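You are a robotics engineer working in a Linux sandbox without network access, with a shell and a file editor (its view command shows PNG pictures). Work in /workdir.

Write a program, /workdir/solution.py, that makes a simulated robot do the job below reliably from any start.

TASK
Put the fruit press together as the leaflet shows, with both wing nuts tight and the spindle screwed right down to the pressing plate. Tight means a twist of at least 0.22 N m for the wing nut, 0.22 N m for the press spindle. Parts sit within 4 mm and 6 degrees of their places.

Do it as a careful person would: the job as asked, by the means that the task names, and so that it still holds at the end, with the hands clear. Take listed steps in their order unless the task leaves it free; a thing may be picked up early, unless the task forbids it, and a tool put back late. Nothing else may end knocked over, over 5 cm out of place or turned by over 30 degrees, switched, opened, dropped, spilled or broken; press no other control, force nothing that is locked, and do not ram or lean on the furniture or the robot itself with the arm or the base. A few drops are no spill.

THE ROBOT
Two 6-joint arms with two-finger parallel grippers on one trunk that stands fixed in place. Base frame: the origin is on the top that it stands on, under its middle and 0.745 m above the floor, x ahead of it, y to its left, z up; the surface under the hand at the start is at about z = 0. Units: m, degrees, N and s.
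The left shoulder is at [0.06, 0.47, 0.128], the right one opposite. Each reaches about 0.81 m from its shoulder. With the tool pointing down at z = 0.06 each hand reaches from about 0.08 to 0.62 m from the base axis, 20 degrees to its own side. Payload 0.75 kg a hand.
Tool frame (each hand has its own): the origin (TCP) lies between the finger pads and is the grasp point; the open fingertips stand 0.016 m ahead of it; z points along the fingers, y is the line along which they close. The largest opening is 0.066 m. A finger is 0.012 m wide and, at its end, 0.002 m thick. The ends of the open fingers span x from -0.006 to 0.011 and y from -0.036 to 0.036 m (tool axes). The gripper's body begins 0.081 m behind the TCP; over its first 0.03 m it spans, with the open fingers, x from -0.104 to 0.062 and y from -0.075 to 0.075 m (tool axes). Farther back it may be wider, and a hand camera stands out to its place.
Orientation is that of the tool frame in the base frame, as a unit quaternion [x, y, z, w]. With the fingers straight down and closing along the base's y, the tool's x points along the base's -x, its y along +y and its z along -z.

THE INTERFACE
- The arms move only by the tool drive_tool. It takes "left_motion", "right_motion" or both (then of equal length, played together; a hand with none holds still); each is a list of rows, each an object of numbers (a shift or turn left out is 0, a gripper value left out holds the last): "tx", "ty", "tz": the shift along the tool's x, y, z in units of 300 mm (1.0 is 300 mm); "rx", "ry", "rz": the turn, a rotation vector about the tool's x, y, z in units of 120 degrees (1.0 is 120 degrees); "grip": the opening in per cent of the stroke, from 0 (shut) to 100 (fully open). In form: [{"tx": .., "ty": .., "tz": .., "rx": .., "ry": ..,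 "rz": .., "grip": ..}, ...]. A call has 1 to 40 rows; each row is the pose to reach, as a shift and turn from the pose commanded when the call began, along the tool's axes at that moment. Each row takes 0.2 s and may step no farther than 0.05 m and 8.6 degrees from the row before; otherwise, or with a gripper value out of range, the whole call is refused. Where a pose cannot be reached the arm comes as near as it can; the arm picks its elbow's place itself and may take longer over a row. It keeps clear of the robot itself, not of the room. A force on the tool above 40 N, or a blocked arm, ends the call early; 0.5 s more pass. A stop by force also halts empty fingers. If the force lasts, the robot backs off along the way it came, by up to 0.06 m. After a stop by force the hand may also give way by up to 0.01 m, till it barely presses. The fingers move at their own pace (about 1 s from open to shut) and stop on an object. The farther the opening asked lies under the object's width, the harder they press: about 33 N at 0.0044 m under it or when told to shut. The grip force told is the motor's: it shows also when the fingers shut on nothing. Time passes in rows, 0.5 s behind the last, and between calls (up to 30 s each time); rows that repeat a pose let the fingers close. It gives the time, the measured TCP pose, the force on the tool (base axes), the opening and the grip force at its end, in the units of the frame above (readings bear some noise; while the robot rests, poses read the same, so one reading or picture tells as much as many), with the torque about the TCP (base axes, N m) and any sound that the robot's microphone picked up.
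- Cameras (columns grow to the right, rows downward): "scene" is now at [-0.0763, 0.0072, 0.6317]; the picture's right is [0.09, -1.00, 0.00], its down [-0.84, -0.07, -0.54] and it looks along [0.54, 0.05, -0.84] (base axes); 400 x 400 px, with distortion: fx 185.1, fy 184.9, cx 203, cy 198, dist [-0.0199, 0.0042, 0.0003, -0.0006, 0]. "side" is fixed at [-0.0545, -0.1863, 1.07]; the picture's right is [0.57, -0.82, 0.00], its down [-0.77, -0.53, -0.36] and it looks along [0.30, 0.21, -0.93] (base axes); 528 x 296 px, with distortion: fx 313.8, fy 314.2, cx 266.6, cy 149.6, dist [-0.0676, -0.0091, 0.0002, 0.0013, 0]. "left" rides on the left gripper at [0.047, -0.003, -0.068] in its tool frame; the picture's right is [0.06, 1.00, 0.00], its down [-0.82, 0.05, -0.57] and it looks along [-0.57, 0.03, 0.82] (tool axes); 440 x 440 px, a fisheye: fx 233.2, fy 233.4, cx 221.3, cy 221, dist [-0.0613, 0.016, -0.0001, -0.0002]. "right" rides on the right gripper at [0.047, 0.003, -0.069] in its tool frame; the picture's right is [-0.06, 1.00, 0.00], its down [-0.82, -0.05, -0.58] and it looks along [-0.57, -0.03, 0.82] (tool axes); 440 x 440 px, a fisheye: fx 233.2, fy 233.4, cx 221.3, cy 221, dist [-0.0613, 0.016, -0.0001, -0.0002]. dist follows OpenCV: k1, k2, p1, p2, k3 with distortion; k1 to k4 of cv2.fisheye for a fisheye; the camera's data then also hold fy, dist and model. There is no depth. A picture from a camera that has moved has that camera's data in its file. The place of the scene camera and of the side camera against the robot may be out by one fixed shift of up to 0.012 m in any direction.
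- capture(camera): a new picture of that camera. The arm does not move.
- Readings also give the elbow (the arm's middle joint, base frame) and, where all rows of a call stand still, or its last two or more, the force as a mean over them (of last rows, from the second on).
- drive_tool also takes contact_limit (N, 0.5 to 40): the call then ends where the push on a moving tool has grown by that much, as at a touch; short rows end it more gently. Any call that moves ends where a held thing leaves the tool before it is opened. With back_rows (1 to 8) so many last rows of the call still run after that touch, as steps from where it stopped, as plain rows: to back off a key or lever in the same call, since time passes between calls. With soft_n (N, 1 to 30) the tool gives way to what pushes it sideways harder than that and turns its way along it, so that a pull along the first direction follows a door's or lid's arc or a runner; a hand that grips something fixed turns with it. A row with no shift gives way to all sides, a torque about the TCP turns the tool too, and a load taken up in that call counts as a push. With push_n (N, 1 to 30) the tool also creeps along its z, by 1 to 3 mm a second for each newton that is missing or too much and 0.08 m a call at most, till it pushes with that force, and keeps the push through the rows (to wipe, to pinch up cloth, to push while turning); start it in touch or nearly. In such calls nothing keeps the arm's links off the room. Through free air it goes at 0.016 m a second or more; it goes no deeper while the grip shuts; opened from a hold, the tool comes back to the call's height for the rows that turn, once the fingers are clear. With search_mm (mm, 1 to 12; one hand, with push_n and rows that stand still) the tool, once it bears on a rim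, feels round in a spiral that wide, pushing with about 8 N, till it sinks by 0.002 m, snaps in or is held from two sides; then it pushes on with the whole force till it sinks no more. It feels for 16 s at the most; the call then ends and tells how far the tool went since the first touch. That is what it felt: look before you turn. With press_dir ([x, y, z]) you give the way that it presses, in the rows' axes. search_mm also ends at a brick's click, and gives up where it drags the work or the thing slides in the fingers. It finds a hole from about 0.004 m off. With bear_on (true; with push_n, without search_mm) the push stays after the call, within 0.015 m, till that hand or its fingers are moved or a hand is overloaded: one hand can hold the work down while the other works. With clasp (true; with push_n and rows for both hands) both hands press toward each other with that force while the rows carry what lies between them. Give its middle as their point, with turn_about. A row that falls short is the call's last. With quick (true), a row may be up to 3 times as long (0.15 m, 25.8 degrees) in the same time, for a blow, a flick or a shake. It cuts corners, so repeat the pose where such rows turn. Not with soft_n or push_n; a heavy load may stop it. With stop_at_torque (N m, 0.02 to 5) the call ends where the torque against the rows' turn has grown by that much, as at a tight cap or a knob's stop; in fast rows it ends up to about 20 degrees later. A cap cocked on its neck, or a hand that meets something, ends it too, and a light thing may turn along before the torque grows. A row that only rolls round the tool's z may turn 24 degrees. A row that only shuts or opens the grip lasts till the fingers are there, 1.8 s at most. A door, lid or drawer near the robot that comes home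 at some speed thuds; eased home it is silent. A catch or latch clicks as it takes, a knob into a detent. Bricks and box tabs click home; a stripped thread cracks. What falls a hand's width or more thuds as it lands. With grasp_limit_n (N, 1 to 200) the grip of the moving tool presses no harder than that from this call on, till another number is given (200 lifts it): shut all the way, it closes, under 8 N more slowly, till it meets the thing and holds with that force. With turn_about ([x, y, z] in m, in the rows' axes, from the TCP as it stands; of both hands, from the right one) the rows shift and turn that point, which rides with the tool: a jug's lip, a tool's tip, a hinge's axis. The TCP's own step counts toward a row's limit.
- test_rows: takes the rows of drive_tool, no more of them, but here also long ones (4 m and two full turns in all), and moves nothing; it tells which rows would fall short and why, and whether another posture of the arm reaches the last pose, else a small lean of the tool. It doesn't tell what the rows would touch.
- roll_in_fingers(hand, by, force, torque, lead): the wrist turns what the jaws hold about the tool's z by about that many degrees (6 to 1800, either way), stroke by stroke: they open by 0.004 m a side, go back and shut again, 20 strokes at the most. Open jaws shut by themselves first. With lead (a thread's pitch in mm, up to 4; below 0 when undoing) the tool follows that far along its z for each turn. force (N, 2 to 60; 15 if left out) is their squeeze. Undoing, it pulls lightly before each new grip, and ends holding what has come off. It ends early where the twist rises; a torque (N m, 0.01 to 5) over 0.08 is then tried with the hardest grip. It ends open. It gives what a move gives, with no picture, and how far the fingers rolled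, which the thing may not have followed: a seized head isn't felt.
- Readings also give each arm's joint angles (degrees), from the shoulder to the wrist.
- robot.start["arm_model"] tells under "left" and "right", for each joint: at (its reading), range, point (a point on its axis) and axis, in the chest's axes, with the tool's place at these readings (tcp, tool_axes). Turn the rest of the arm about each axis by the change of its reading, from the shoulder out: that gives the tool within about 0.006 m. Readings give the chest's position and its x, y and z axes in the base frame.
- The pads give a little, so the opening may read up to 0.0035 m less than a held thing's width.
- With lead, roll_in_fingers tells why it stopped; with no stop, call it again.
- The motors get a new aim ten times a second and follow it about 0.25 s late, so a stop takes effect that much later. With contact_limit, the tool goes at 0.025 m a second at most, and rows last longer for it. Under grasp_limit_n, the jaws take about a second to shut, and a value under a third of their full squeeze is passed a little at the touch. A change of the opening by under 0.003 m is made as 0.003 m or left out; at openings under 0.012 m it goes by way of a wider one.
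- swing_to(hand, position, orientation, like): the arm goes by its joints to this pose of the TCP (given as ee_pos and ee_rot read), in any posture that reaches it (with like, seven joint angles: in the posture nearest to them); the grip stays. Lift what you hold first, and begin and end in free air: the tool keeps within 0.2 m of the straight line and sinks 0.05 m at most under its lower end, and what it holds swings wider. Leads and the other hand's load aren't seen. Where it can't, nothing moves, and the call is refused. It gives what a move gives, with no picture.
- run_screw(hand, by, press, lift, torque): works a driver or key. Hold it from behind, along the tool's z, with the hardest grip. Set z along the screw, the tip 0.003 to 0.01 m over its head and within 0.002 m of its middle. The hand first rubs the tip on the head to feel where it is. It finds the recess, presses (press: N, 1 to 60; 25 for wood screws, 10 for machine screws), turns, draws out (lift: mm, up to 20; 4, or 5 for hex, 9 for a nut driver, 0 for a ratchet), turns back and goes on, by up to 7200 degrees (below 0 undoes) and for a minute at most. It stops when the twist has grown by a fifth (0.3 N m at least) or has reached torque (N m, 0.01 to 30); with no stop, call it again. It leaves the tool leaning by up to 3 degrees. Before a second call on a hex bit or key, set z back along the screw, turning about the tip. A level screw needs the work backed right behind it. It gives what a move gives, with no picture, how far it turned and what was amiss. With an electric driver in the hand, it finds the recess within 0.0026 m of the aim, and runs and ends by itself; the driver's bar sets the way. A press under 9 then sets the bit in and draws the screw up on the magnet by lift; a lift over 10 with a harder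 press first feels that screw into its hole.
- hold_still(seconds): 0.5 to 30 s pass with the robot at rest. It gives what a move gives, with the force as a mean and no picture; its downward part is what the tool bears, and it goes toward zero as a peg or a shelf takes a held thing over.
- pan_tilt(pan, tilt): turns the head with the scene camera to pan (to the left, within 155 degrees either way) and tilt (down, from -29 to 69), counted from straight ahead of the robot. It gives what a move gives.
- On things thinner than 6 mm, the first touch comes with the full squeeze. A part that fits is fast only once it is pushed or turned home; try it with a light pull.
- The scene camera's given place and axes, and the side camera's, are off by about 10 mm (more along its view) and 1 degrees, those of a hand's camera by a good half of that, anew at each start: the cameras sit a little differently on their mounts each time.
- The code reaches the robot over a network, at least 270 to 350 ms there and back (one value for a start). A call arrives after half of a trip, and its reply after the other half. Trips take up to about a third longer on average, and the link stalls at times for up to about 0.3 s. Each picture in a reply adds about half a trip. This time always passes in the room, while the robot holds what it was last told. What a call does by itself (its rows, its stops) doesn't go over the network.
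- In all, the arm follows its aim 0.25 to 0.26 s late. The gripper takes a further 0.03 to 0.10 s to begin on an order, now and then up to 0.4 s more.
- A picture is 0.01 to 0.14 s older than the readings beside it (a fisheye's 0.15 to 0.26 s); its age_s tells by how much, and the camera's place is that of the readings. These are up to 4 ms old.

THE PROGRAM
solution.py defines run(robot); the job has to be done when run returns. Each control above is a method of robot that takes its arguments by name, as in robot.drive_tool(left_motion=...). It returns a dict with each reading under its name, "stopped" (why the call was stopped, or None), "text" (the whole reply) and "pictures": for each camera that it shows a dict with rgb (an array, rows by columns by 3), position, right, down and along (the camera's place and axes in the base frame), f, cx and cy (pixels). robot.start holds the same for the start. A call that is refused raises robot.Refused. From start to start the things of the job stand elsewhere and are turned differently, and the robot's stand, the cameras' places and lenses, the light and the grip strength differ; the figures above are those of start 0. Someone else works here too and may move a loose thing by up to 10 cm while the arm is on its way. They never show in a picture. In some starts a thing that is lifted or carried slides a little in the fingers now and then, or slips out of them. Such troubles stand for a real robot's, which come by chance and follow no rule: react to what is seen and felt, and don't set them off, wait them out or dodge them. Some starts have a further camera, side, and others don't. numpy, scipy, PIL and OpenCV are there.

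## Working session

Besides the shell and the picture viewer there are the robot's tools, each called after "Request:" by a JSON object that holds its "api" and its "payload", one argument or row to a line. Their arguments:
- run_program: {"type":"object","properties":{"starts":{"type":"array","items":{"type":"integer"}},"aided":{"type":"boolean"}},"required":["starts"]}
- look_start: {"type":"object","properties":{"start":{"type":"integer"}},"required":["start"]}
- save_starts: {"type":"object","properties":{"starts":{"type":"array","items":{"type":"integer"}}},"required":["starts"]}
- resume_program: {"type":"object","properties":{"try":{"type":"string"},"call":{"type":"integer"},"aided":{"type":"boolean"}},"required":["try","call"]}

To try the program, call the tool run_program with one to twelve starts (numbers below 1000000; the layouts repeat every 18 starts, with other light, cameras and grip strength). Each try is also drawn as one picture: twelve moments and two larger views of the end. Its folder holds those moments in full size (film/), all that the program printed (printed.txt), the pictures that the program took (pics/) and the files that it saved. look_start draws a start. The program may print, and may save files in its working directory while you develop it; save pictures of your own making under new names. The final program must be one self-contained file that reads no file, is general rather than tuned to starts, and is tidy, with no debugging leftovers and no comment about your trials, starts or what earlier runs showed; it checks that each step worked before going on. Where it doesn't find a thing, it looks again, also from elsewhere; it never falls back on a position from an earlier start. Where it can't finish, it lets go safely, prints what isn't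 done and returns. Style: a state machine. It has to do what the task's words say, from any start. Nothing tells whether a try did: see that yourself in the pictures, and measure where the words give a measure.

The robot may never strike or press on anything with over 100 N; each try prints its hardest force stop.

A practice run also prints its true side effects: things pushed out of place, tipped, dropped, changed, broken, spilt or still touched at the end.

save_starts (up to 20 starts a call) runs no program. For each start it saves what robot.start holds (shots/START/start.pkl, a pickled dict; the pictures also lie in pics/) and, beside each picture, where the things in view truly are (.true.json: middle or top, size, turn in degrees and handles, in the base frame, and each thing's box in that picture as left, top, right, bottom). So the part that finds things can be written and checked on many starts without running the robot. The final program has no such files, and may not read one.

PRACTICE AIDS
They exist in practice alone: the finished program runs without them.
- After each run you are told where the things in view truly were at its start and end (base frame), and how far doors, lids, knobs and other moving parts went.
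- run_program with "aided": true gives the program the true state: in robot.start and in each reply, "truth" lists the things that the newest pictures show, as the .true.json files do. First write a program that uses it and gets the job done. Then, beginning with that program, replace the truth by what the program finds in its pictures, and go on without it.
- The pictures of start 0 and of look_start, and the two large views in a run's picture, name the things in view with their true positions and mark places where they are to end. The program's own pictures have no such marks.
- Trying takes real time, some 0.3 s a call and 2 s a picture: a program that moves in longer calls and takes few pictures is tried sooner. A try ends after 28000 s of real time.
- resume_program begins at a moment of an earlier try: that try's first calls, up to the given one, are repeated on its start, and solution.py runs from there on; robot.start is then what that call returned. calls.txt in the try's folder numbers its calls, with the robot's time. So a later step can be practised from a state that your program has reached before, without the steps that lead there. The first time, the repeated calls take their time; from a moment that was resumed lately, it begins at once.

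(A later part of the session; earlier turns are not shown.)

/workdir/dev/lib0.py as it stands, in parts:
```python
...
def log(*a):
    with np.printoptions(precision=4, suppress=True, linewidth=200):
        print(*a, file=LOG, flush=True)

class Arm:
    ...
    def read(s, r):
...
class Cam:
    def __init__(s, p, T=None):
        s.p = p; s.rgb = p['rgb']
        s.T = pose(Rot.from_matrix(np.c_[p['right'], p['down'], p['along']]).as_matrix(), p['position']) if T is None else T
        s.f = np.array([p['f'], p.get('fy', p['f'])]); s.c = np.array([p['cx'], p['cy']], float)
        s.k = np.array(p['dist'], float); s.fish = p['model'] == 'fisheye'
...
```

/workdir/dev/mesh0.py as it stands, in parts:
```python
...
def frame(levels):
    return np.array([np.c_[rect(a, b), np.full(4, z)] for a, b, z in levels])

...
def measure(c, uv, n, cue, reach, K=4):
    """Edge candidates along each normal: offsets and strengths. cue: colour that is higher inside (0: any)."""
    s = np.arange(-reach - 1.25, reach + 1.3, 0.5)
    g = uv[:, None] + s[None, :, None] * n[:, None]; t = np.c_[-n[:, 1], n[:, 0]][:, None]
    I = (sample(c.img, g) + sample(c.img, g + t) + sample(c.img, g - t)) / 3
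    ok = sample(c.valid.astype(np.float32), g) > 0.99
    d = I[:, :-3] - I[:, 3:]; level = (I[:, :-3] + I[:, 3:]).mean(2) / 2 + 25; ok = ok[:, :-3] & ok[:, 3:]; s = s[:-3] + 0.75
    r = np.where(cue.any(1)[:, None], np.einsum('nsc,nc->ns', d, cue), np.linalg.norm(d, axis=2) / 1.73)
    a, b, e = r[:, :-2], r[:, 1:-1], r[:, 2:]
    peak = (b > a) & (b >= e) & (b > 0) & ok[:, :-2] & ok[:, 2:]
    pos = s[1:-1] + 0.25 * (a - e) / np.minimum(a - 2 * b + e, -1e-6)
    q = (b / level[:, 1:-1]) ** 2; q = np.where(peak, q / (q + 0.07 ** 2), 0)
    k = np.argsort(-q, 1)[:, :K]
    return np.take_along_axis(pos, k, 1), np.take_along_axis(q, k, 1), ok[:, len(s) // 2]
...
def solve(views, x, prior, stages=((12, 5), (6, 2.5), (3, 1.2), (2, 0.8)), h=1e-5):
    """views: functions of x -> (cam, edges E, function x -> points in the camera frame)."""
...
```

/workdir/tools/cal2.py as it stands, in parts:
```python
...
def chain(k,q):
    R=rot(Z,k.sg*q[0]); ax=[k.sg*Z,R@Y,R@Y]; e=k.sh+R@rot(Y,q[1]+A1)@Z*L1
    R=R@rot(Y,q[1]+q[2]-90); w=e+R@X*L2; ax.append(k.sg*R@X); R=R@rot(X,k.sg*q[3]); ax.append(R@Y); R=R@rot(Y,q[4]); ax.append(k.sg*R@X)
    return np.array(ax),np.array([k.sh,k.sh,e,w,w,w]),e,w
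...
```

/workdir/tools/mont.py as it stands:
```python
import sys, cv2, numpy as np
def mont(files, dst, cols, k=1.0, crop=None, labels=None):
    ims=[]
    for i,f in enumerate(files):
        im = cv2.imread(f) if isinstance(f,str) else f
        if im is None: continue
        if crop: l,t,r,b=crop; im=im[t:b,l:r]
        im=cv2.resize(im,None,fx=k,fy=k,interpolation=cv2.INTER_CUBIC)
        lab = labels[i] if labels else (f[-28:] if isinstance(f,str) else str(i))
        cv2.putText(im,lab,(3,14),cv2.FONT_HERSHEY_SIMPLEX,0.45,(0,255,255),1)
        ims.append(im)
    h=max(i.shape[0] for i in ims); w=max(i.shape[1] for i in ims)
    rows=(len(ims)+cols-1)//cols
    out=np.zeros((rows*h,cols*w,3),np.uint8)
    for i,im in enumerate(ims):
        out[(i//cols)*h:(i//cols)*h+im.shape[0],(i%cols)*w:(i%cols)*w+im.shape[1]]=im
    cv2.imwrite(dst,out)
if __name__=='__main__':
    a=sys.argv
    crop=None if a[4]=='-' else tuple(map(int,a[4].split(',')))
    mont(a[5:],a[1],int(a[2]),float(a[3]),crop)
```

View /workdir/v/a.png

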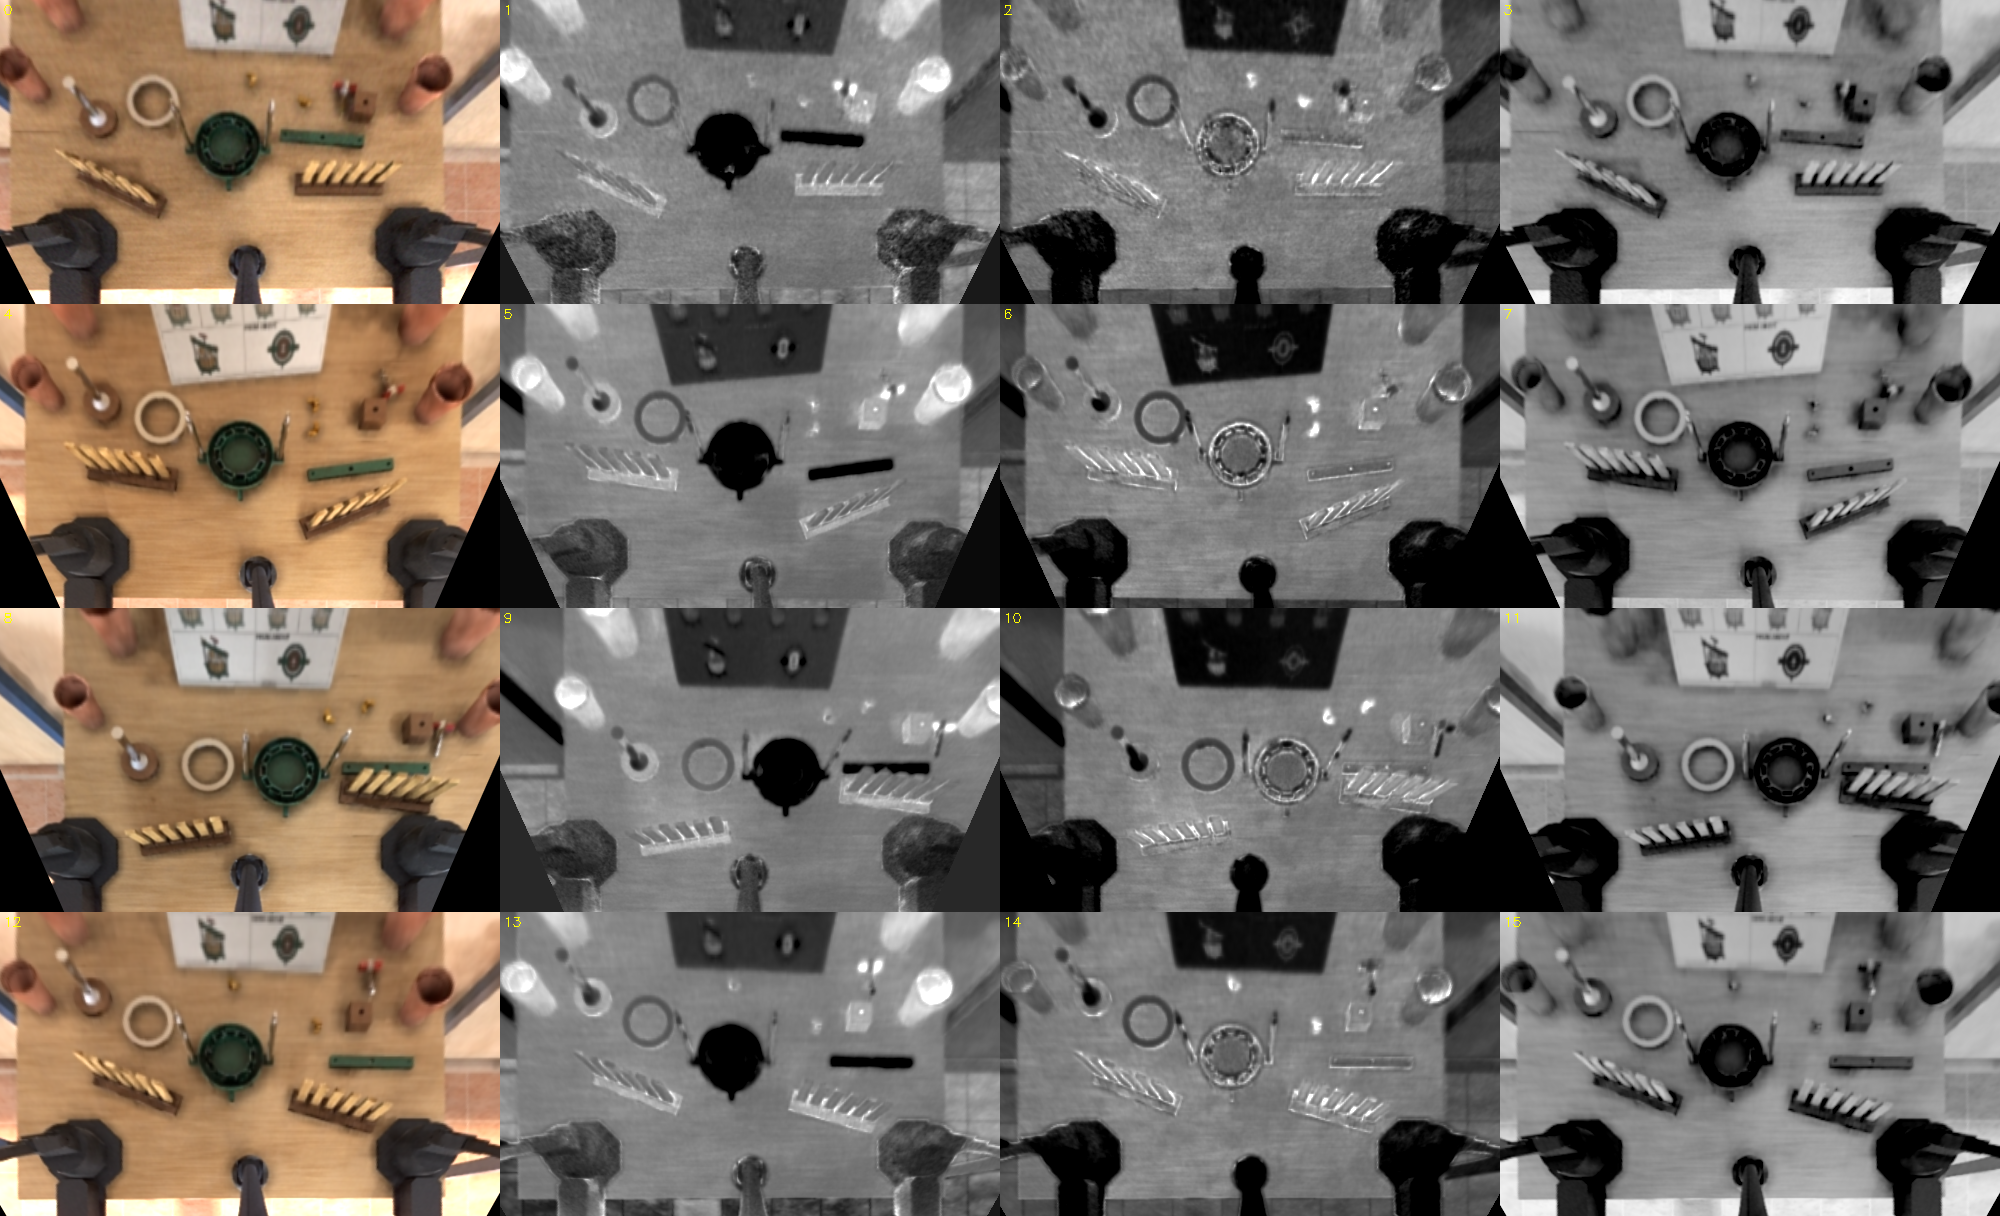

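```bash
mkdir -p /workdir/src && cd /workdir/src && cat > a_geometry.py <<'E'
import cv2
import numpy as np
from scipy.spatial.transform import Rotation

# ------------------------------------------------------------------ geometry
# Poses are 4 x 4 matrices; lengths are in metres and angles in degrees.

MM = 0.001
X, Y, Z = np.eye(3)
norm = np.linalg.norm


def unit(v):
    return np.asarray(v, float) / norm(v)


def pose(R=np.eye(3), p=(0, 0, 0)):
    T = np.eye(4)
    T[:3, :3], T[:3, 3] = R, p
    return T


def shift(p):
    return pose(p=p)


def turn(axis, deg=1.0):
    return pose(Rotation.from_rotvec(np.radians(deg) * np.asarray(axis, float)).as_matrix())


def nudge(v):
    """A small motion from millimetres and degrees."""
    return shift(v[:3] * MM) @ turn(v[3:6])


def inv(T):
    return pose(T[:3, :3].T, -T[:3, :3].T @ T[:3, 3])


def apply(T, P):
    return np.asarray(P, float) @ T[:3, :3].T + T[:3, 3]


def rotvec(T):
    return np.degrees(Rotation.from_matrix(T[:3, :3]).as_rotvec())


def gap(A, B):
    """Distance and angle between two poses."""
    return norm(A[:3, 3] - B[:3, 3]), norm(rotvec(inv(A) @ B))


def blend(A, B, s):
    return pose((A @ turn(rotvec(inv(A) @ B), s))[:3, :3], A[:3, 3] + s * (B[:3, 3] - A[:3, 3]))


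def about(p, T):
    """The motion T carried out about the point p."""
    return shift(p) @ T @ shift(-np.asarray(p))


def up(dz):
    return shift([0, 0, dz])


def heading(v):
    return np.degrees(np.arctan2(v[1], v[0]))


def angle(a, b):
    return np.degrees(np.arctan2(norm(np.cross(a, b)), np.dot(a, b)))


def wrap(deg, period=360):
    return (deg + period / 2) % period - period / 2


def placed(x, y, yaw=0.0, z=0.0):
    return shift([x, y, z]) @ turn(Z, yaw)


def level(T):
    """The pose T with its z axis set upright."""
    return placed(T[0, 3], T[1, 3], heading(T[:3, 0]), T[2, 3])


def circle(r, n=12):
    a = np.arange(n) * 2 * np.pi / n
    return r * np.c_[np.cos(a), np.sin(a)]


def rect(a, b):
    return np.array([[a, b], [-a, b], [-a, -b], [a, -b]]) / 2


def loft(rings):
    """A solid from (outline, height) rings that run outward, up and inward again."""
    return np.array([np.c_[outline, np.full(len(outline), z)] for outline, z in rings])


def lathe(profile, n=32):
    return loft([(circle(r, n), z) for r, z in profile])


def prism(outline, z0, z1):
    outline = np.array(outline, float)
    middle = outline * 0 + outline.mean(0)
    return loft([(middle, z0), (outline, z0), (outline, z1), (middle, z1)])


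def rod(r, z0, z1, n=24):
    return prism(circle(r, n), z0, z1)


def bore(r, z0, z1):
    """The two rims of a hole through another solid."""
    return lathe([(r, z0), (r + 1, z0 + 0.5), (r + 1, z1 - 0.5), (r, z1)], 20)


def pick(fields, keep):
    return {name: values[keep] for name, values in fields.items()}


class Shape:
    """A part's outline and faces, from (finish, solid) pairs in millimetres."""

    def __init__(self, solids):
        edges, faces = [], []
        for finish, grid in solids:
            a = grid * MM
            b, d = np.roll(a, -1, 1), np.roll(a, -1, 0)
            c = np.roll(b, -1, 0)
            n = np.cross(c - a, d - b)
            n /= norm(n, axis=-1, keepdims=True) + 1e-15
            for p, q, m in ((a, b, np.roll(n, 1, 0)), (d, a, np.roll(n, 1, 1))):
                edges.append([v.reshape(-1, 3) for v in (p, q, n, m)] + [np.full(n.size // 3, finish)])
            faces += [np.stack(corners, -2).reshape(-1, 3, 3) for corners in ((a, b, c), (a, c, d))]
        A, B, N1, N2, finish = map(np.concatenate, zip(*edges))
        convex = np.sum(np.cross(N1, N2) * (B - A), 1) > 1e-9
        self.all = dict(A=A, B=B, N1=N1, N2=N2, finish=finish, index=np.arange(len(A)))
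        self.lines = pick(self.all, convex)
        faces = np.concatenate(faces)
        normals = np.cross(faces[:, 1] - faces[:, 0], faces[:, 2] - faces[:, 0])
        real = norm(normals, axis=1) > 1e-12
        self.faces, self.normals = faces[real], normals[real]

    def depth(self, eye, P):
        """The share of the way from the eye to each point at which a face is first met."""
        faces = self.faces - eye
        height = np.sum(self.normals * faces[:, 0], 1)
        front = height < 0
        faces, height, normals, rays = faces[front], height[front], self.normals[front], P - eye
        hit = np.ones((len(rays), len(faces)), bool)
        for k in range(3):
            hit &= rays @ np.cross(faces[:, k], faces[:, (k + 1) % 3]).T <= 0
        i, j = np.nonzero(hit)
        share = np.full(len(rays), np.inf)
        np.minimum.at(share, i, height[j] / np.minimum(np.sum(rays[i] * normals[j], 1), -1e-20))
        return share

    def edges(self, eye, spacing):
        """Points on the edges that the eye sees, about `spacing` radians apart."""
        E = dict(self.lines)
        E['front1'], E['front2'] = (np.sum((eye - E['A']) * E[n], 1) > 0 for n in ('N1', 'N2'))
        E['rim'] = E['front1'] != E['front2']
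        E = pick(E, E['rim'] | (E['front1'] & (np.sum(E['N1'] * E['N2'], 1) < 0.6)))
        sight = eye - E['A']
        steps = norm(np.cross(E['B'] - E['A'], sight), axis=1) / np.sum(sight ** 2, 1) / spacing
        total = np.r_[0, np.cumsum(steps)]
        marks = np.arange(0.5, total[-1])
        k = np.searchsorted(total, marks) - 1
        E = pick(E, k)
        E['t'] = ((marks - total[k]) / steps[k])[:, None]
        E['P'] = E['A'] + E['t'] * (E['B'] - E['A'])
        E['D'] = (E['B'] - E['A']) / norm(E['B'] - E['A'], axis=1, keepdims=True)
        E['out'] = E['N1'] + E['N2']
        E = pick(E, self.depth(eye, E['P'] + 0.1 * MM * E['out']) > 0.998)
        E['free'] = E['rim'] & np.isinf(self.depth(eye, E['P'] + 0.5 * MM * E['out']))
        return E
E
cat > c_vision.py <<'E'

# -------------------------------------------------------------------- vision

# Colour directions that are higher on a finish than on the table, which is scaled to (1, 1, 1).
CUES = {'green': (-1, 1, 0), 'dish': (-1, 1, 0), 'brass': (0.5, 0.5, -1), 'red': (1, -1, 0)}
# Corners of the finger on the +y side at zero opening: near tip, far tip, ridge, pad root, near root.
FINGER = np.array([(9.2, 0.1, 16.4), (-0.7, -0.1, 15.2), (20.5, 28, -43), (-26.2, 6.9, -55), (19.3, 6.1, -40)]) * MM


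def finger(side, opening):
    return (FINGER + [0, opening / 2, 0]) * [1, side, 1]


def sample(image, uv):
    uv = np.asarray(uv, np.float32)
    flat = uv.reshape(-1, 2)
    padded = np.resize(flat, (len(flat) // 1024 + 1, 1024, 2))
    values = cv2.remap(image, padded, None, cv2.INTER_LINEAR)
    return values.reshape((-1,) + image.shape[2:])[:len(flat)].reshape(uv.shape[:-1] + image.shape[2:])


def ramp(value, low, high):
    return np.clip((value - low) / (high - low), 0, 1)


class View:
    """A picture with its camera's pose, its colours taken relative to the table's."""

    def __init__(self, picture, T=None):
        axes = np.c_[picture['right'], picture['down'], picture['along']]
        self.T = pose(Rotation.from_matrix(axes).as_matrix(), picture['position']) if T is None else T
        self.focal = np.array([picture['f'], picture.get('fy', picture['f'])])
        self.centre = np.array([picture['cx'], picture['cy']], float)
        self.k = np.array(picture.get('dist', np.zeros(5)), float)
        self.fisheye = picture.get('model') == 'fisheye'
        self.rgb = cv2.GaussianBlur(picture['rgb'].astype(np.float32), (0, 0), 0.6)
        v, u = np.indices(self.rgb.shape[:2])
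        self.valid = np.float32(np.hypot(u - self.centre[0], v - self.centre[1]) < (230 if self.fisheye else 1e4))
        self.valid[[0, -1]] = self.valid[:, [0, -1]] = 0
        self.balance()

    def balance(self):
        grid = np.stack(np.meshgrid(np.arange(0.05, 0.56, 0.006), np.arange(-0.5, 0.5, 0.006), [0]), -1).reshape(-1, 3)
        uv = self.see(grid)
        weight = sample(self.valid, uv) / np.sum((grid - self.T[:3, 3]) ** 2, 1)
        logs = np.log(sample(self.rgb, uv) + 3)
        tone = np.c_[logs[:, 0] - logs[:, 1], logs[:, 1] - logs[:, 2], logs[:, 1]]
        weight *= (tone[:, 0] > 0.05) & (tone[:, 1] > 0.14) & (tone[:, 2] > 3.4)
        order = np.argsort(tone, 0)
        middle = np.argmax(np.cumsum(weight[order], 0) >= weight.sum() / 2, 0)
        a, b, light = tone[order[middle, range(3)], range(3)] if weight.any() else (0.23, 0.32, 4.6)
        self.img = np.float32((self.rgb + 3) / np.exp([light + a, light, light - b]))
        logs = np.log(cv2.GaussianBlur(self.img, (0, 0), 0.6) + 0.02)
        self.red, self.yellow, self.light = logs[..., 0] - logs[..., 1], logs[..., 1] - logs[..., 2], logs[..., 1]

    def hide_fingers(self, mount, opening):
        t = np.linspace(0, 1, 12)[:, None]
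        for side in (1, -1):
            near, far, ridge, root, _ = apply(inv(mount), finger(side, opening))
            top, inner = self.project(near + 0.85 * t * (ridge - near)), self.project(far + t * (root - far))
            outer = self.centre[0] + 400 * side
            outline = np.int32(np.r_[top[::-1], inner, [[inner[-1, 0], 500], [outer, 500], [outer, top[-1, 1] - 25]]])
            cv2.fillPoly(self.valid, [outline], 0)
            cv2.polylines(self.valid, [outline], True, 0, 3)
        self.balance()

    def project(self, P):
        """Pixels of points in the camera's frame."""
        k = self.k
        if self.fisheye:
            r = np.hypot(P[..., 0], P[..., 1]) + 1e-12
            t = np.minimum(np.arctan2(r, P[..., 2]), 1.5)
            t = t * (1 + t ** 2 * (k[0] + t ** 2 * (k[1] + t ** 2 * (k[2] + t ** 2 * k[3]))))
            return P[..., :2] * (t / r)[..., None] * self.focal + self.centre
        x, y = (np.clip(P[..., i] / np.maximum(P[..., 2], 1e-6), -1.6, 1.6) for i in (0, 1))
        r2 = x * x + y * y
        g = 1 + r2 * (k[0] + r2 * (k[1] + r2 * k[4])) + 2 * k[2] * y + 2 * k[3] * x
        return np.stack([x * g + k[3] * r2, y * g + k[2] * r2], -1) * self.focal + self.centre

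    def see(self, P):
        return self.project(apply(inv(self.T), P))

    def across(self, T, E):
        """Pixels and outward pixel normals of the edge points E at the pose T in the camera's frame."""
        uv = self.project(apply(T, E['P']))
        along, out = (self.project(apply(T, E['P'] + 1e-5 * E[name])) - uv for name in ('D', 'out'))
        normal = along[:, ::-1] * [1, -1] / (norm(along, axis=1, keepdims=True) + 1e-12)
        return uv, normal * np.where(np.sum(normal * out, 1) < 0, -1, 1)[:, None]

    def steps(self, uv, normal, cue, reach):
        """Offsets and strengths of the colour steps along each normal, and which points are in view."""
        s = np.arange(-reach - 1.25, reach + 1.3, 0.5)
        line = uv[:, None] + s[:, None] * normal[:, None]
        side = (normal[:, ::-1] * [1, -1])[:, None]
        colour = sum(sample(self.img, line + k * side) for k in (-1, 0, 1)) / 3
        valid = sample(self.valid, line) > 0.99
        valid = valid[:, :-3] & valid[:, 3:]
        drop = (colour[:, :-3] - colour[:, 3:])
        step = np.where(cue.any(1)[:, None], np.einsum('nsc,nc->ns', drop, cue), norm(drop, axis=2) / 1.73)
        a, b, c = step[:, :-2], step[:, 1:-1], step[:, 2:]
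        peak = (b > a) & (b >= c) & (b > 0) & valid[:, :-2] & valid[:, 2:]
        offset = s[1:-4] + 0.75 + np.clip(0.25 * (a - c) / np.minimum(a - 2 * b + c, -1e-6), -0.5, 0.5)
        contrast = (b / ((colour[:, 1:-4] + colour[:, 4:-1]).mean(2) / 2 + 0.22)) ** 2
        strength = np.where(peak, contrast / (contrast + 0.07 ** 2), 0)
        best = np.argsort(-strength, 1)[:, :5]
        return np.take_along_axis(offset, best, 1), np.take_along_axis(strength, best, 1), valid[:, valid.shape[1] // 2]


def outline(shape, view, T, others=(), spacing=0.014):
    """The edge points of a shape at T in the camera's frame, each with its colour cue and weight."""
    E = shape.edges(inv(T)[:3, 3], spacing)
    for other, U in others:
        U = inv(U) @ view.T
        E = pick(E, other.depth(U[:3, 3], apply(U @ T, E['P'])) > 0.995)
    E['cue'], E['w'] = np.zeros((len(E['P']), 3)), np.where(E['rim'], 1.0, 0.5)
    for finish, cue in CUES.items():
        E['cue'][(E['finish'] == finish) & E['free']] = cue
    inside = (E['finish'] == 'dish') & ~E['free']
    top1, top2 = E['N1'][:, 2] > 0.9, E['N2'][:, 2] > 0.9
    E['cue'][inside], E['w'][inside] = Y, 0.5 * (top1 | top2)[inside]
    E['out'][inside] = np.where(top1[:, None], E['N2'], E['N1'])[inside]
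    E['w'][E['finish'] == 'none'] = 0
    return pick(E, E['w'] > 0)


def nearest_step(offset, strength, expected, width, floor):
    w = strength * np.exp(-0.5 * ((offset - expected[:, None]) / width) ** 2)
    total = w.sum(1)
    return (w * offset).sum(1) / (total + 1e-12), total / (total + floor)


def adjust(terms, sigma, reaches, x=None):
    """Find the parameters x (zero mean, spread sigma) that lay model edges on the pictures' edges.

    A term is (view, pose in the camera's frame as a function of x, edges as a function of that pose).
    Returns x and, for each term, the share of its edges that is met and their number."""
    x = np.zeros(len(sigma)) if x is None else np.array(x, float)
    prior = np.diag(np.asarray(sigma, float) ** -2)
    for reach in reaches:
        rows, start = [], x
        for k, (view, where, edges) in enumerate(terms):
            T = where(x)
            E = edges(T)
            uv, normal = view.across(T, E)
            moved = [where(x + 1e-3 * e) for e in np.eye(len(x))]
            J = np.stack([np.sum((view.project(apply(U, E['P'])) - uv) * normal, 1) / 1e-3 for U in moved], 1)
            rows.append((J, *view.steps(uv, normal, E['cue'], reach), E['w'], np.full(len(uv), k)))
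        J, offset, strength, seen, weight, term = map(np.concatenate, zip(*rows))
        for width in (0.4 * reach,) * 4 + (0.28 * reach,) * 4:
            expected = J @ (x - start)
            found, trust = nearest_step(offset, strength, expected, width, 0.08)
            Jw = J.T * trust * weight / (1 + 0.4 * reach) ** 2
            x = x + np.linalg.solve(Jw @ J + prior, Jw @ (found - expected) - prior @ x)
    met = nearest_step(offset, strength, J @ (x - start), 0.8, 0.3)[1]
    count = np.bincount(term, weight * seen, len(terms))
    return x, np.bincount(term, weight * met * seen, len(terms)) / np.maximum(count, 1), count


def fit(view, shape, T, sigma, reaches=(6, 3, 2), others=(), pivot=None):
    """Refine a shape's pose; sigma is its spread in mm and degrees, in the frame `pivot`."""
    pivot = shift(T[:3, 3]) if pivot is None else pivot
    moved = lambda x: pivot @ nudge(x) @ inv(pivot) @ T
    term = view, lambda x: inv(view.T) @ moved(x), lambda U: outline(shape, view, U, others)
    x, score, count = adjust([term], sigma, reaches)
    return moved(x), score[0] * min(count[0] / 25, 1)


def fit_mount(picture, mount, opening):
    """The hand camera's pose in the tool's frame, from the open fingers' edges."""
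    rows = []
    for side in (1, -1):
        corner = finger(side, opening)
        for a, b, span, n, out, cue, w in ((0, 2, (0.03, 0.85), 40, (1, 0.3, 0.5), -1, 1), (0, 1, (0.15, 0.85), 10, (0, -1, 1), -1, 1.5),
                                           (1, 3, (0.03, 0.9), 50, (-0.3, -1, 0), -1, 1), (0, 4, (0.1, 0.9), 30, (1, -1, 0), 0, 0.5)):
            line = corner[b] - corner[a]
            rows += [(corner[a] + t * line, unit(line), np.multiply(out, [1, side, 1]), [cue / 3] * 3, w) for t in np.linspace(*span, n)]
    E = dict(zip(('P', 'D', 'out', 'cue', 'w'), map(np.array, zip(*rows))))
    term = View(picture), lambda x: inv(mount @ nudge(x)), lambda T: E
    x, score, _ = adjust([term], [5, 5, 5, 0.5, 0.5, 0.5], (36, 22, 12, 6, 3, 2))
    return mount @ nudge(x), score[0]
E
cat > d_kin.py <<'E'

# ---------------------------------------------------------------------- arms

UPPER_ARM, UPPER_ARM_SET, FOREARM, HAND = 0.30587, 11.23, 0.300, 0.1997
TOOL_AXES = np.array([[0, 0, 1.0], [0, 1, 0], [-1, 0, 0]])
LIMITS = np.array([[-172, -101, 14, -172, -102, -172], [172, 67, 175, 172, 123, 172]], float)
MOUNTS = {'left': shift([0.0467, -0.0029, -0.0671]) @ turn([-28.06, -26.44, 83.61]),
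          'right': shift([0.0470, 0.0028, -0.0690]) @ turn([-26.89, -28.52, 90.23])}


def spin(axis, deg):
    c, s = np.cos(np.radians(deg)), np.sin(np.radians(deg))
    i, j = (axis + 1) % 3, (axis + 2) % 3
    R = np.zeros(np.shape(deg) + (3, 3))
    R[..., axis, axis], R[..., i, i], R[..., j, j], R[..., j, i], R[..., i, j] = 1, c, c, s, -s
    return R


class Chain:
    """The kinematics of one arm; the left one mirrors the right."""

    def __init__(self, hand):
        self.sign = -1 if hand == 'left' else 1
        self.shoulder = np.array([0.06, -0.47 * self.sign, 0.128])

    def links(self, q):
        """Elbow, wrist and tool pose for one or many rows of joint angles."""
        q = np.moveaxis(np.asarray(q, float), -1, 0)
        R = spin(2, self.sign * q[0])
        elbow = self.shoulder + UPPER_ARM * (R @ spin(1, q[1] + UPPER_ARM_SET))[..., 2]
        R = R @ spin(1, q[1] + q[2] - 90)
        wrist = elbow + FOREARM * R[..., 0]
        R = R @ spin(0, self.sign * q[3]) @ spin(1, q[4]) @ spin(0, self.sign * q[5])
        T = np.zeros(q.shape[1:] + (4, 4))
        T[..., :3, :3], T[..., :3, 3], T[..., 3, 3] = R @ TOOL_AXES, wrist + HAND * R[..., 0], 1
        return elbow, wrist, T

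    def tool(self, q):
        return self.links(q)[2]

    def joints(self, T, near=None):
        """Joint angles for a tool pose, nearest to the posture `near`; None beyond the arm's length."""
        wrist = T[:3, 3] - HAND * T[:3, 2] - self.shoulder
        d = norm(wrist)
        if not 0.05 < d < UPPER_ARM + FOREARM:
            return None
        bend = np.degrees(np.arccos((d * d - UPPER_ARM ** 2 - FOREARM ** 2) / (2 * UPPER_ARM * FOREARM)))
        lean = angle(wrist, Z) - np.degrees(np.arccos((UPPER_ARM ** 2 + d * d - FOREARM ** 2) / (2 * UPPER_ARM * d)))
        W = (spin(2, heading(wrist)) @ spin(1, lean + bend - 90)).T @ T[:3, :3] @ TOOL_AXES.T
        roll, pitch, twist = heading([-W[2, 0], W[1, 0]]), angle(W[:, 0], X), heading([W[0, 2], W[0, 1]])
        if abs(wrap(roll - (0 if near is None else self.sign * near[3]))) > 90:
            roll, pitch, twist = wrap(roll + 180), -pitch, wrap(twist + 180)
        return np.array([heading(wrist), lean - UPPER_ARM_SET, bend + UPPER_ARM_SET, roll, pitch, twist]) * [self.sign, 1, 1, self.sign, 1, self.sign]

    def jacobian(self, q, point=(0, 0, 0)):
        """Metres of a tool point and degrees of turn, in base axes, for each degree of each joint."""
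        T = self.tool(q)
        moved = self.tool(q + 1e-3 * np.eye(6))
        return np.array([np.r_[apply(U, point) - apply(T, point), rotvec(U @ inv(T))] for U in moved]).T / 1e-3


def read_joints(reply, hand, chain):
    """The motors' angles, made finer by the pose that is read beside them."""
    q = np.delete(np.array(reply[hand + '_joint angles'], float), 2)
    T = pose(Rotation.from_quat(reply[hand + '_ee_rot']).as_matrix(), reply[hand + '_ee_pos'])
    miss = np.r_[T[:3, 3] - chain.tool(q)[:3, 3], rotvec(T @ inv(chain.tool(q)))]
    weight = np.array([1 / 6e-5] * 3 + [1 / 0.04] * 3)
    J = chain.jacobian(q) * weight[:, None]
    return q + np.linalg.solve(J.T @ J + np.eye(6) / 0.03 ** 2, J.T @ (miss * weight))
E
cat > ../tools/env.py <<'E'
import sys,os,time,pickle,glob
os.environ['OMP_NUM_THREADS']='1'; os.environ['OPENBLAS_NUM_THREADS']='1'
sys.path.insert(0,'/workdir/tools')
from mont import mont
for _f in sorted(glob.glob('/workdir/src/[a-z]_*.py')): exec(compile(open(_f).read(),_f,'exec'))
np.set_printoptions(precision=2,suppress=True,linewidth=200)
def load(run,st=None,name='shots'):
    return pickle.load(open(glob.glob(f'/workdir/runs/{run:03d}_start{"*" if st is None else st}/{name}.pkl')[0],'rb'))
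def draw(v,objs,k=3,crop=None,size=None,raw=False):
    im=np.uint8(np.clip(255*np.clip(v.img*[1,.85,.7]*.62,0,9)**.7,0,255))[...,::-1]; im=cv2.resize(im,None,fx=k,fy=k,interpolation=cv2.INTER_CUBIC); U=[]
    for m,T in objs:
        E=outline(m,v,inv(v.T)@T,spacing=.03/k); u=v.see(apply(T,E['P'])); ok=sample(v.valid,u)>.5; U.append(u[ok])
        for p,sl in zip((u[ok]+.5)*k-.5,E['rim'][ok]):
            if not raw: cv2.circle(im,tuple(int(a*8) for a in p),7,(0,0,255) if sl else (255,128,0),-1,cv2.LINE_AA,3)
    if size:
        c=(U[0].min(0)+U[0].max(0))/2 if len(U[0]) else (220,150); l,t=np.clip(np.array(c)-np.array(size)/2,0,np.array(v.img.shape[1::-1])-size); crop=(l,t,l+size[0],t+size[1])
    if crop: l,t,r,b=crop; im=im[int(t*k):int(t*k)+int((b-t)*k),int(l*k):int(l*k)+int((r-l)*k)]
    return im
def ray(v,uv):
    from scipy.optimize import least_squares
    r=least_squares(lambda x:v.project(np.r_[x,1])-uv,[0,0]).x; return v.T[:3,:3]@unit(np.r_[r,1])
def on_z(v,uv,z):
    d=ray(v,uv); return v.T[:3,3]+d*(z-v.T[2,3])/d[2]
E
cat > ../tools/shp.py <<'E'
from env import *
def base(g):
    S=[('dish',lathe([(0,g['H0']),(g['R'],g['H0']),(g['R'],g['H']),(g['Ri'],g['H']),(g['Ri'],g['floor']),(0,g['floor'])],60))]
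    o,i=rect(g['sa'],g['sb']),rect(g['sai'],g['sbi'])
    so=loft([(o,g['floor']-1),(o,g['Hs']),(i,g['Hs']),(i,g['floor']-1)])
    S+=[('dish',apply(turn(Z,30*k),so+[0,g['Rs'],0])) for k in range(12)]
    for sg in(1,-1):
        S+=[('steel',rod(g['pr'],g['lz']-1,g['ph'],16)+[0,sg*g['post'],0]),('steel',rod(g['sr'],g['ph']-1,g['sh'],16)+[0,sg*g['post'],0]),
            ('dish',prism(rect(g['lw'],g['lug']-88),g['H0'],g['lz'])+[0,sg*(g['lug']+88)/2,0])]
    return S+[('dish',apply(turn(Y,-90),rod(g['spr'],88,g['sp'],12))+[0,0,g['spz']])]
GB=dict(R=90,Ri=86,H=40,H0=12,Rs=60.7,sa=30.5,sb=17.4,sai=25,sbi=12,Hs=43.2,floor=22,post=104,pr=7.3,ph=153,sr=4,sh=174,lug=118,lw=26.6,lz=23,sp=110,spr=7,spz=26)
def bundle(make,g,free,obs,x,sigma,reaches,gs=2.):
    """obs: list of (view, where(x)->T cam, others). Fits x and the shape parameters."""
    for reach in reaches:
        m=Shape(make(g)); d=[]
        for k in free:
            m1=Shape(make({**g,k:g[k]+1e-3})); d.append([(m1.all[n]-m.all[n])/1e-3 for n in'AB'])
        d=np.array(d).reshape(len(free),2,len(m.all['A']),3); rows=[]
        for k,(v,where,others) in enumerate(obs):
            T=where(x); E=outline(m,v,T,others); uv,n=v.across(T,E); f=lambda U,P:np.sum((v.project(apply(U,P))-uv)*n,1)/1e-3
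            dP=d[:,0][:,E['index']]*(1-E['t'])+d[:,1][:,E['index']]*E['t']; cols=[]
            for e in np.eye(len(x)):
                U=where(x+1e-3*e); cols.append(f(U,E['P']) if abs(U-T).max()>0 else np.zeros(len(uv)))
            J=np.stack(cols+[f(T,E['P']+1e-3*a) for a in dP],1); rows.append((J,*v.steps(uv,n,E['cue'],reach),E['w'],np.full(len(uv),k)))
        J,off,q,seen,W,term=map(np.concatenate,zip(*rows)); y0=np.r_[x,np.zeros(len(free))]; y=y0; pr=np.diag(np.r_[sigma,[gs]*len(free)]**-2.)
        for width in(.4*reach,)*4+(.28*reach,)*4:
            ex=J@(y-y0); fo,tr=nearest_step(off,q,ex,width,.08); Jw=J.T*tr*W/(1+.4*reach)**2; y=y+np.linalg.solve(Jw@J+pr,Jw@(fo-ex)-pr@y)
        x=y[:len(x)]; g={**g,**{k:g[k]+a for k,a in zip(free,y[len(x):])}}
    met=nearest_step(off,q,J@(y-y0),.8,.3)[1]
    return x,g,np.bincount(term,W*met*seen)/np.maximum(np.bincount(term,W*seen),1)
def show(g): print('dict('+', '.join('%s=%.1f'%kv for kv in g.items())+')')
def hview(s,M,off=np.zeros(6)):
    k=Chain(s['hand']); q=k.joints(s['T']); v=View(s['pic'],k.tool(q+off)@M); v.hide_fingers(M,s['open']); v.q=q; v.chain=k; v.hand=s['hand']; return v
E
cat > ../tools/cal4.py <<'E'
from shp import *
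def setup(st):
    S=load(6,st); O=pickle.load(open(f'/workdir/tools/cal{st}.pkl','rb')); M={s['hand']:fit_mount(s['pic'],MOUNTS[s['hand']],s['open'])[0] for s in S if s['tag']=='finger'}
    V=[hview(S[o['i']],M[o['hand']]) for o in O]; B=level(O[1]['T']@O[1]['M']@O[1]['cb']); B[2,3]=0
    # x: base(3), per arm: offsets 6, mount 6, sag 2, arm base shift 3
    def where(v):
        j=3+(v.hand=='right')*14
        def f(x):
            q=v.q+x[j:j+6]; r=np.hypot(*(v.chain.links(v.q)[1]-v.chain.shoulder)[:2]); q[1:3]+=x[j+12:j+14]*[(r-.35)/.2,np.cos(np.radians(v.q[1]+v.q[2]-90))-.9]
            return inv(v.chain.tool(q)@M[v.hand]@nudge(x[j+6:j+12]))@B@placed(x[0]*MM,x[1]*MM,x[2])
        return f
    sig=np.r_[20,20,10,np.tile([1,1,1,2,2,2,.7,.7,.7,.2,.2,.2,.3,.3],2)]; x=np.zeros(31); Wf=[where(v) for v in V]
    def res(x): return np.r_[np.concatenate([np.r_[(E:=inv(f(x))@o['cb'])[:3,3]*1e3,rotvec(E)*2] for f,o in zip(Wf,O) if o['sc']>.48]),x/sig]
    for _ in range(3):
        r=res(x); J=np.stack([(res(x+1e-3*e)-r)/1e-3 for e in np.eye(len(x))],1); x=x-np.linalg.lstsq(J,r,rcond=None)[0]
    return V,Wf,x,sig,B,M
if __name__=='__main__':
  for st in map(int,sys.argv[1:]):
    V,Wf,x,sig,B,M=setup(st)
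    x,g,sc=bundle(base,GB,[k for k in GB if k not in('floor',)],[(v,f,()) for v,f in zip(V,Wf)],x,sig,(4,3,2,2,2))
    show(g); print(st,apply(B,[x[0]*MM,x[1]*MM,0])*1e3,'\n',x[3:17],'\n',x[17:],'\nscore',sc.mean(),sc.min())
    m=Shape(base(g)); D=[]
    for v,f in zip(V,Wf):
        T=v.T@f(x); U,s=fit(v,m,T,[5,5,5,2,2,2],(3,2,2),pivot=T@up(.04)); E=inv(T@up(.04))@U@up(.04); D.append(np.r_[E[:3,3]*1e3,rotvec(E),s])
    print('free fit sd',np.std(D,0),np.mean(D,0)); pickle.dump((g,x,B,M),open(f'cal4_{st}.pkl','wb'))
E
cd ../tools; time (python3 cal4.py 0 1 > /tmp/c0.txt 2>&1 & python3 cal4.py 2 3 > /tmp/c1.txt 2>&1; wait); cat /tmp/c0.txt /tmp/c1.txt
```

```text
dict(R=89.8, Ri=85.6, H=40.4, H0=38.3, Rs=60.4, sa=30.7, sb=17.9, sai=24.0, sbi=10.7, Hs=43.2, floor=22.0, post=104.9, pr=7.4, ph=150.1, sr=4.1, sh=171.6, lug=118.3, lw=27.7, lz=21.9, sp=109.9, spr=6.9, spz=18.7)
0 [323.05  49.15   0.  ] 
 [-0.84 -0.3   0.28  2.17 -1.05  1.29  0.08  0.2   0.22 -0.29  0.04  0.   -0.02 -0.06] 
 [ 0.67  0.27 -0.21 -1.68 -1.03  1.03 -0.04  0.26  0.31 -0.24  0.14  0.12 -0.05 -0.25] 
score 0.6420153629788249 0.5333079742267449
free fit sd [0.3  0.29 0.45 0.11 0.16 0.1  0.03] [-0.07  0.07  0.13  0.02 -0.09  0.02  0.65]
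dict(R=89.9, Ri=85.6, H=39.1, H0=36.8, Rs=60.5, sa=30.7, sb=18.0, sai=24.0, sbi=10.6, Hs=41.8, floor=22.0, post=105.2, pr=7.3, ph=148.7, sr=4.1, sh=170.4, lug=118.8, lw=27.8, lz=21.4, sp=110.3, spr=7.0, spz=17.1)
1 [319.35  52.76   0.  ] 
 [-0.73  0.08  0.46  0.27  0.91 -0.06 -0.11  0.18  0.63 -0.14 -0.04 -0.02 -0.05 -0.2 ] 
 [ 0.73  0.01  0.02 -0.22 -1.56 -1.41  0.11  0.12  0.33 -0.14  0.07  0.03 -0.08 -0.11] 
score 0.6387919920569308 0.5462139375144126
free fit sd [0.27 0.41 0.46 0.13 0.23 0.09 0.04] [-0.02 -0.08  0.09 -0.06 -0.04 -0.03  0.65]
dict(R=90.1, Ri=85.8, H=41.0, H0=39.3, Rs=60.6, sa=30.9, sb=18.0, sai=24.1, sbi=10.7, Hs=43.8, floor=22.0, post=105.4, pr=7.5, ph=150.8, sr=4.1, sh=172.2, lug=119.4, lw=28.6, lz=24.7, sp=109.5, spr=6.7, spz=20.3)
2 [ 268.89 -100.16    0.  ] 
 [-0.08  0.42 -0.37 -0.33  1.09 -0.89 -0.27  0.18  0.65 -0.14 -0.03  0.01 -0.15 -0.24] 
 [ 0.62  0.22 -0.48 -1.54  0.62 -2.41  0.28  0.34  0.49  0.02  0.03 -0.04 -0.13  0.28] 
score 0.6419279568183315 0.5751645391789243
free fit sd [0.26 0.4  0.46 0.16 0.15 0.11 0.02] [-0.07  0.08  0.06 -0.05  0.03 -0.02  0.65]
dict(R=90.0, Ri=85.7, H=39.4, H0=37.3, Rs=60.5, sa=30.7, sb=17.8, sai=24.2, sbi=10.9, Hs=42.2, floor=22.0, post=105.2, pr=7.4, ph=149.2, sr=4.1, sh=170.6, lug=118.5, lw=27.6, lz=22.2, sp=110.4, spr=6.9, spz=17.3)
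3 [320.12  49.1    0.  ] 
 [ 0.74  0.15 -0.17 -1.38 -0.37 -0.64  0.04  0.11  0.99 -0.12 -0.06 -0.04 -0.09  0.51] 
 [-1.    0.25 -0.25  1.65  1.45 -1.63 -0.    0.08  0.37 -0.17  0.08  0.04 -0.02 -0.25] 
score 0.652864672470494 0.551717978084466
free fit sd [0.27 0.31 0.38 0.13 0.13 0.1  0.03] [-0.05 -0.01  0.07  0.01 -0.03  0.01  0.66]
real	0m21.592s
user	0m36.357s
sys	0m3.030s
```

```bash
cd /workdir/tools && cat > parts.py <<'E'
from shp import *
_,X0,B0,M0=pickle.load(open('/workdir/tools/cal4_0.pkl','rb'))
def v0(s):
    j=3+(s['hand']=='right')*14; return hview(s,M0[s['hand']]@nudge(X0[j+6:j+12]),X0[j:j+6])
S4,S5=load(4),load(5); BASE0=B0@placed(X0[0]*MM,X0[1]*MM,X0[2])
GB.update(Ri=85.7,H=40.2,H0=38,Rs=60.5,sa=30.7,sb=17.9,sai=24.1,sbi=10.7,Hs=43,post=105.1,pr=7.4,ph=150,sr=4.1,sh=171.5,lug=118.6,lw=27.8,lz=22.5,spz=18.5,spr=6.9)
def hoop(g): return [('steel',lathe([(g['rs'],0),(g['ro'],0),(g['ro'],g['h']),(g['ri'],g['h']),(g['ri'],g['h']-g['t']),(g['rs'],g['h']-g['t'])],60))]
GH=dict(ro=71.5,ri=55,rs=69,h=14,t=2)
def plate(g): return [('wood',rod(g['r'],0,g['h'],40)),('steel',lathe([(0,g['h']-1),(g['c0'],g['h']-1),(g['c0'],g['h']+g['ch0']),(g['c1'],g['h']+g['ch']),(0,g['h']+g['ch'])],24)),('steel',rod(g['col'],g['h'],110)),('steel',rod(g['cap'],g['top']-g['ct'],g['top']))]
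GP=dict(r=51,h=10,c0=22,ch0=2,c1=10,ch=10,col=8,cap=13,ct=4,top=112.5)
def beam(g): return [('green',prism(rect(g['l'],g['w']),0,g['h']))]+[('hole',bore(r,0,g['h'])+[x,0,0]) for x,r in((0,g['rc']),(g['d'],g['re']),(-g['d'],g['re']))]
GM=dict(l=238,w=30,h=12,rc=5,re=4.5,d=105)
def nut(g):
    w=prism([(g['x0'],g['z0']),(g['x1'],g['z1']),(g['x2'],g['z2']),(g['x3'],g['z3']),(g['x4'],g['z4'])],-g['t']/2,g['t']/2); w=apply(turn(X,90),w)
    return [('brass',rod(g['r'],0,g['h'],20)),('hole',bore(g['ri'],0,g['h'])),('brass',w),('brass',apply(turn(Z,180),w))]
GN=dict(r=8.7,h=12,ri=4,t=3,x0=8,z0=1.5,x1=19,z1=10,x2=21,z2=22,x3=14,z3=23,x4=8,z4=11)
def spindle(g):
    hd=apply(turn(Y,90),lathe([(0,-g['hl']),(g['hr']-1.5,-g['hl']),(g['hr'],1.5-g['hl']),(g['hr'],g['hl']-1.5),(g['hr']-1.5,g['hl']),(0,g['hl'])],16))+[0,0,g['hz']]
    return [('steel',lathe([(0,0),(g['r']-1.5,0),(g['r'],2),(g['r'],g['l']+1),(0,g['l']+1)],16)),('steel',rod(g['hub'],g['l'],g['top'],20)),('red',hd)]
GS=dict(r=5,l=56,hub=9,top=72,hr=5.5,hl=28,hz=64)
def block(g): return [('wood',prism(rect(g['a'],g['b']),0,g['h'])),('hole',bore(g['r'],5,g['h']))]
GK=dict(a=56,b=56,h=40,r=5.5)
def stave(g): return [('wood',prism(rect(g['w'],g['t']),0,g['h']))]
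def rack(g):
    o,i=rect(g['ca'],g['cb']),rect(g['ia'],g['ib']); S=[('wood',prism(rect(g['l'],g['pw']),0,g['ph']))]
    for k in range(6): S+=[('wood',loft([(o,11),(o,g['ch']),(i,g['ch']),(i,11)])+[40*k-100,0,0]),('wood',prism(rect(g['w'],g['t']),12,g['top'])+[40*k-100,0,0])]
    return S
GR=dict(l=250,pw=50,ph=12,ca=36,cb=23,ia=28,ib=15,ch=28,w=24,t=11,top=107)
if __name__=='__main__':
    V={i:v0(S4[i]) for i in(15,16,18,30,34,36,37,38,40)}; im=[]
    im.append(draw(v0(S5[22]),[(Shape(base(GB)),BASE0)],3,size=(200,150)))
    im.append(draw(v0(S5[7]),[(Shape(base(GB)),BASE0)],3,size=(200,150)))
    im.append(draw(V[16],[(Shape(hoop(GH)),placed(.461,.261))],2,size=(300,225)))
    im.append(draw(v0(S5[9]),[(Shape(plate(GP)),placed(.414,.414))],3,size=(200,170)))
    im.append(draw(V[38],[(Shape(beam(GM)),placed(.36,-.215,-95))],1.5,size=(400,200)))
    im.append(draw(V[40],[(Shape(rack(GR)),placed(.23,-.262,-90))],1.6,size=(375,200)))
    mont(im,'/workdir/v/a.png',3,1)
    for i,uv,z in((30,(194,151),.009),(30,(206,143),.009),(30,(185,133),.009),(34,(218,84),.005),(34,(150,187),.009),(34,(98,75),.04),(37,(163,171),.04),(34,(185,47),.04),(34,(122,147),.04)): print(i,on_z(V[i],uv,z)*1e3)
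E
python3 parts.py
```

```text
30 [ 462.81 -157.23    9.  ]
30 [ 460.67 -163.09    9.  ]
30 [ 470.44 -161.76    9.  ]
34 [ 432.3  -269.12    5.  ]
34 [ 510.27 -281.69    9.  ]
34 [ 443.6  -322.75   40.  ]
37 [ 441.24 -324.34   40.  ]
34 [ 420.1  -288.18   40.  ]
34 [ 474.44 -298.44   40.  ]
```

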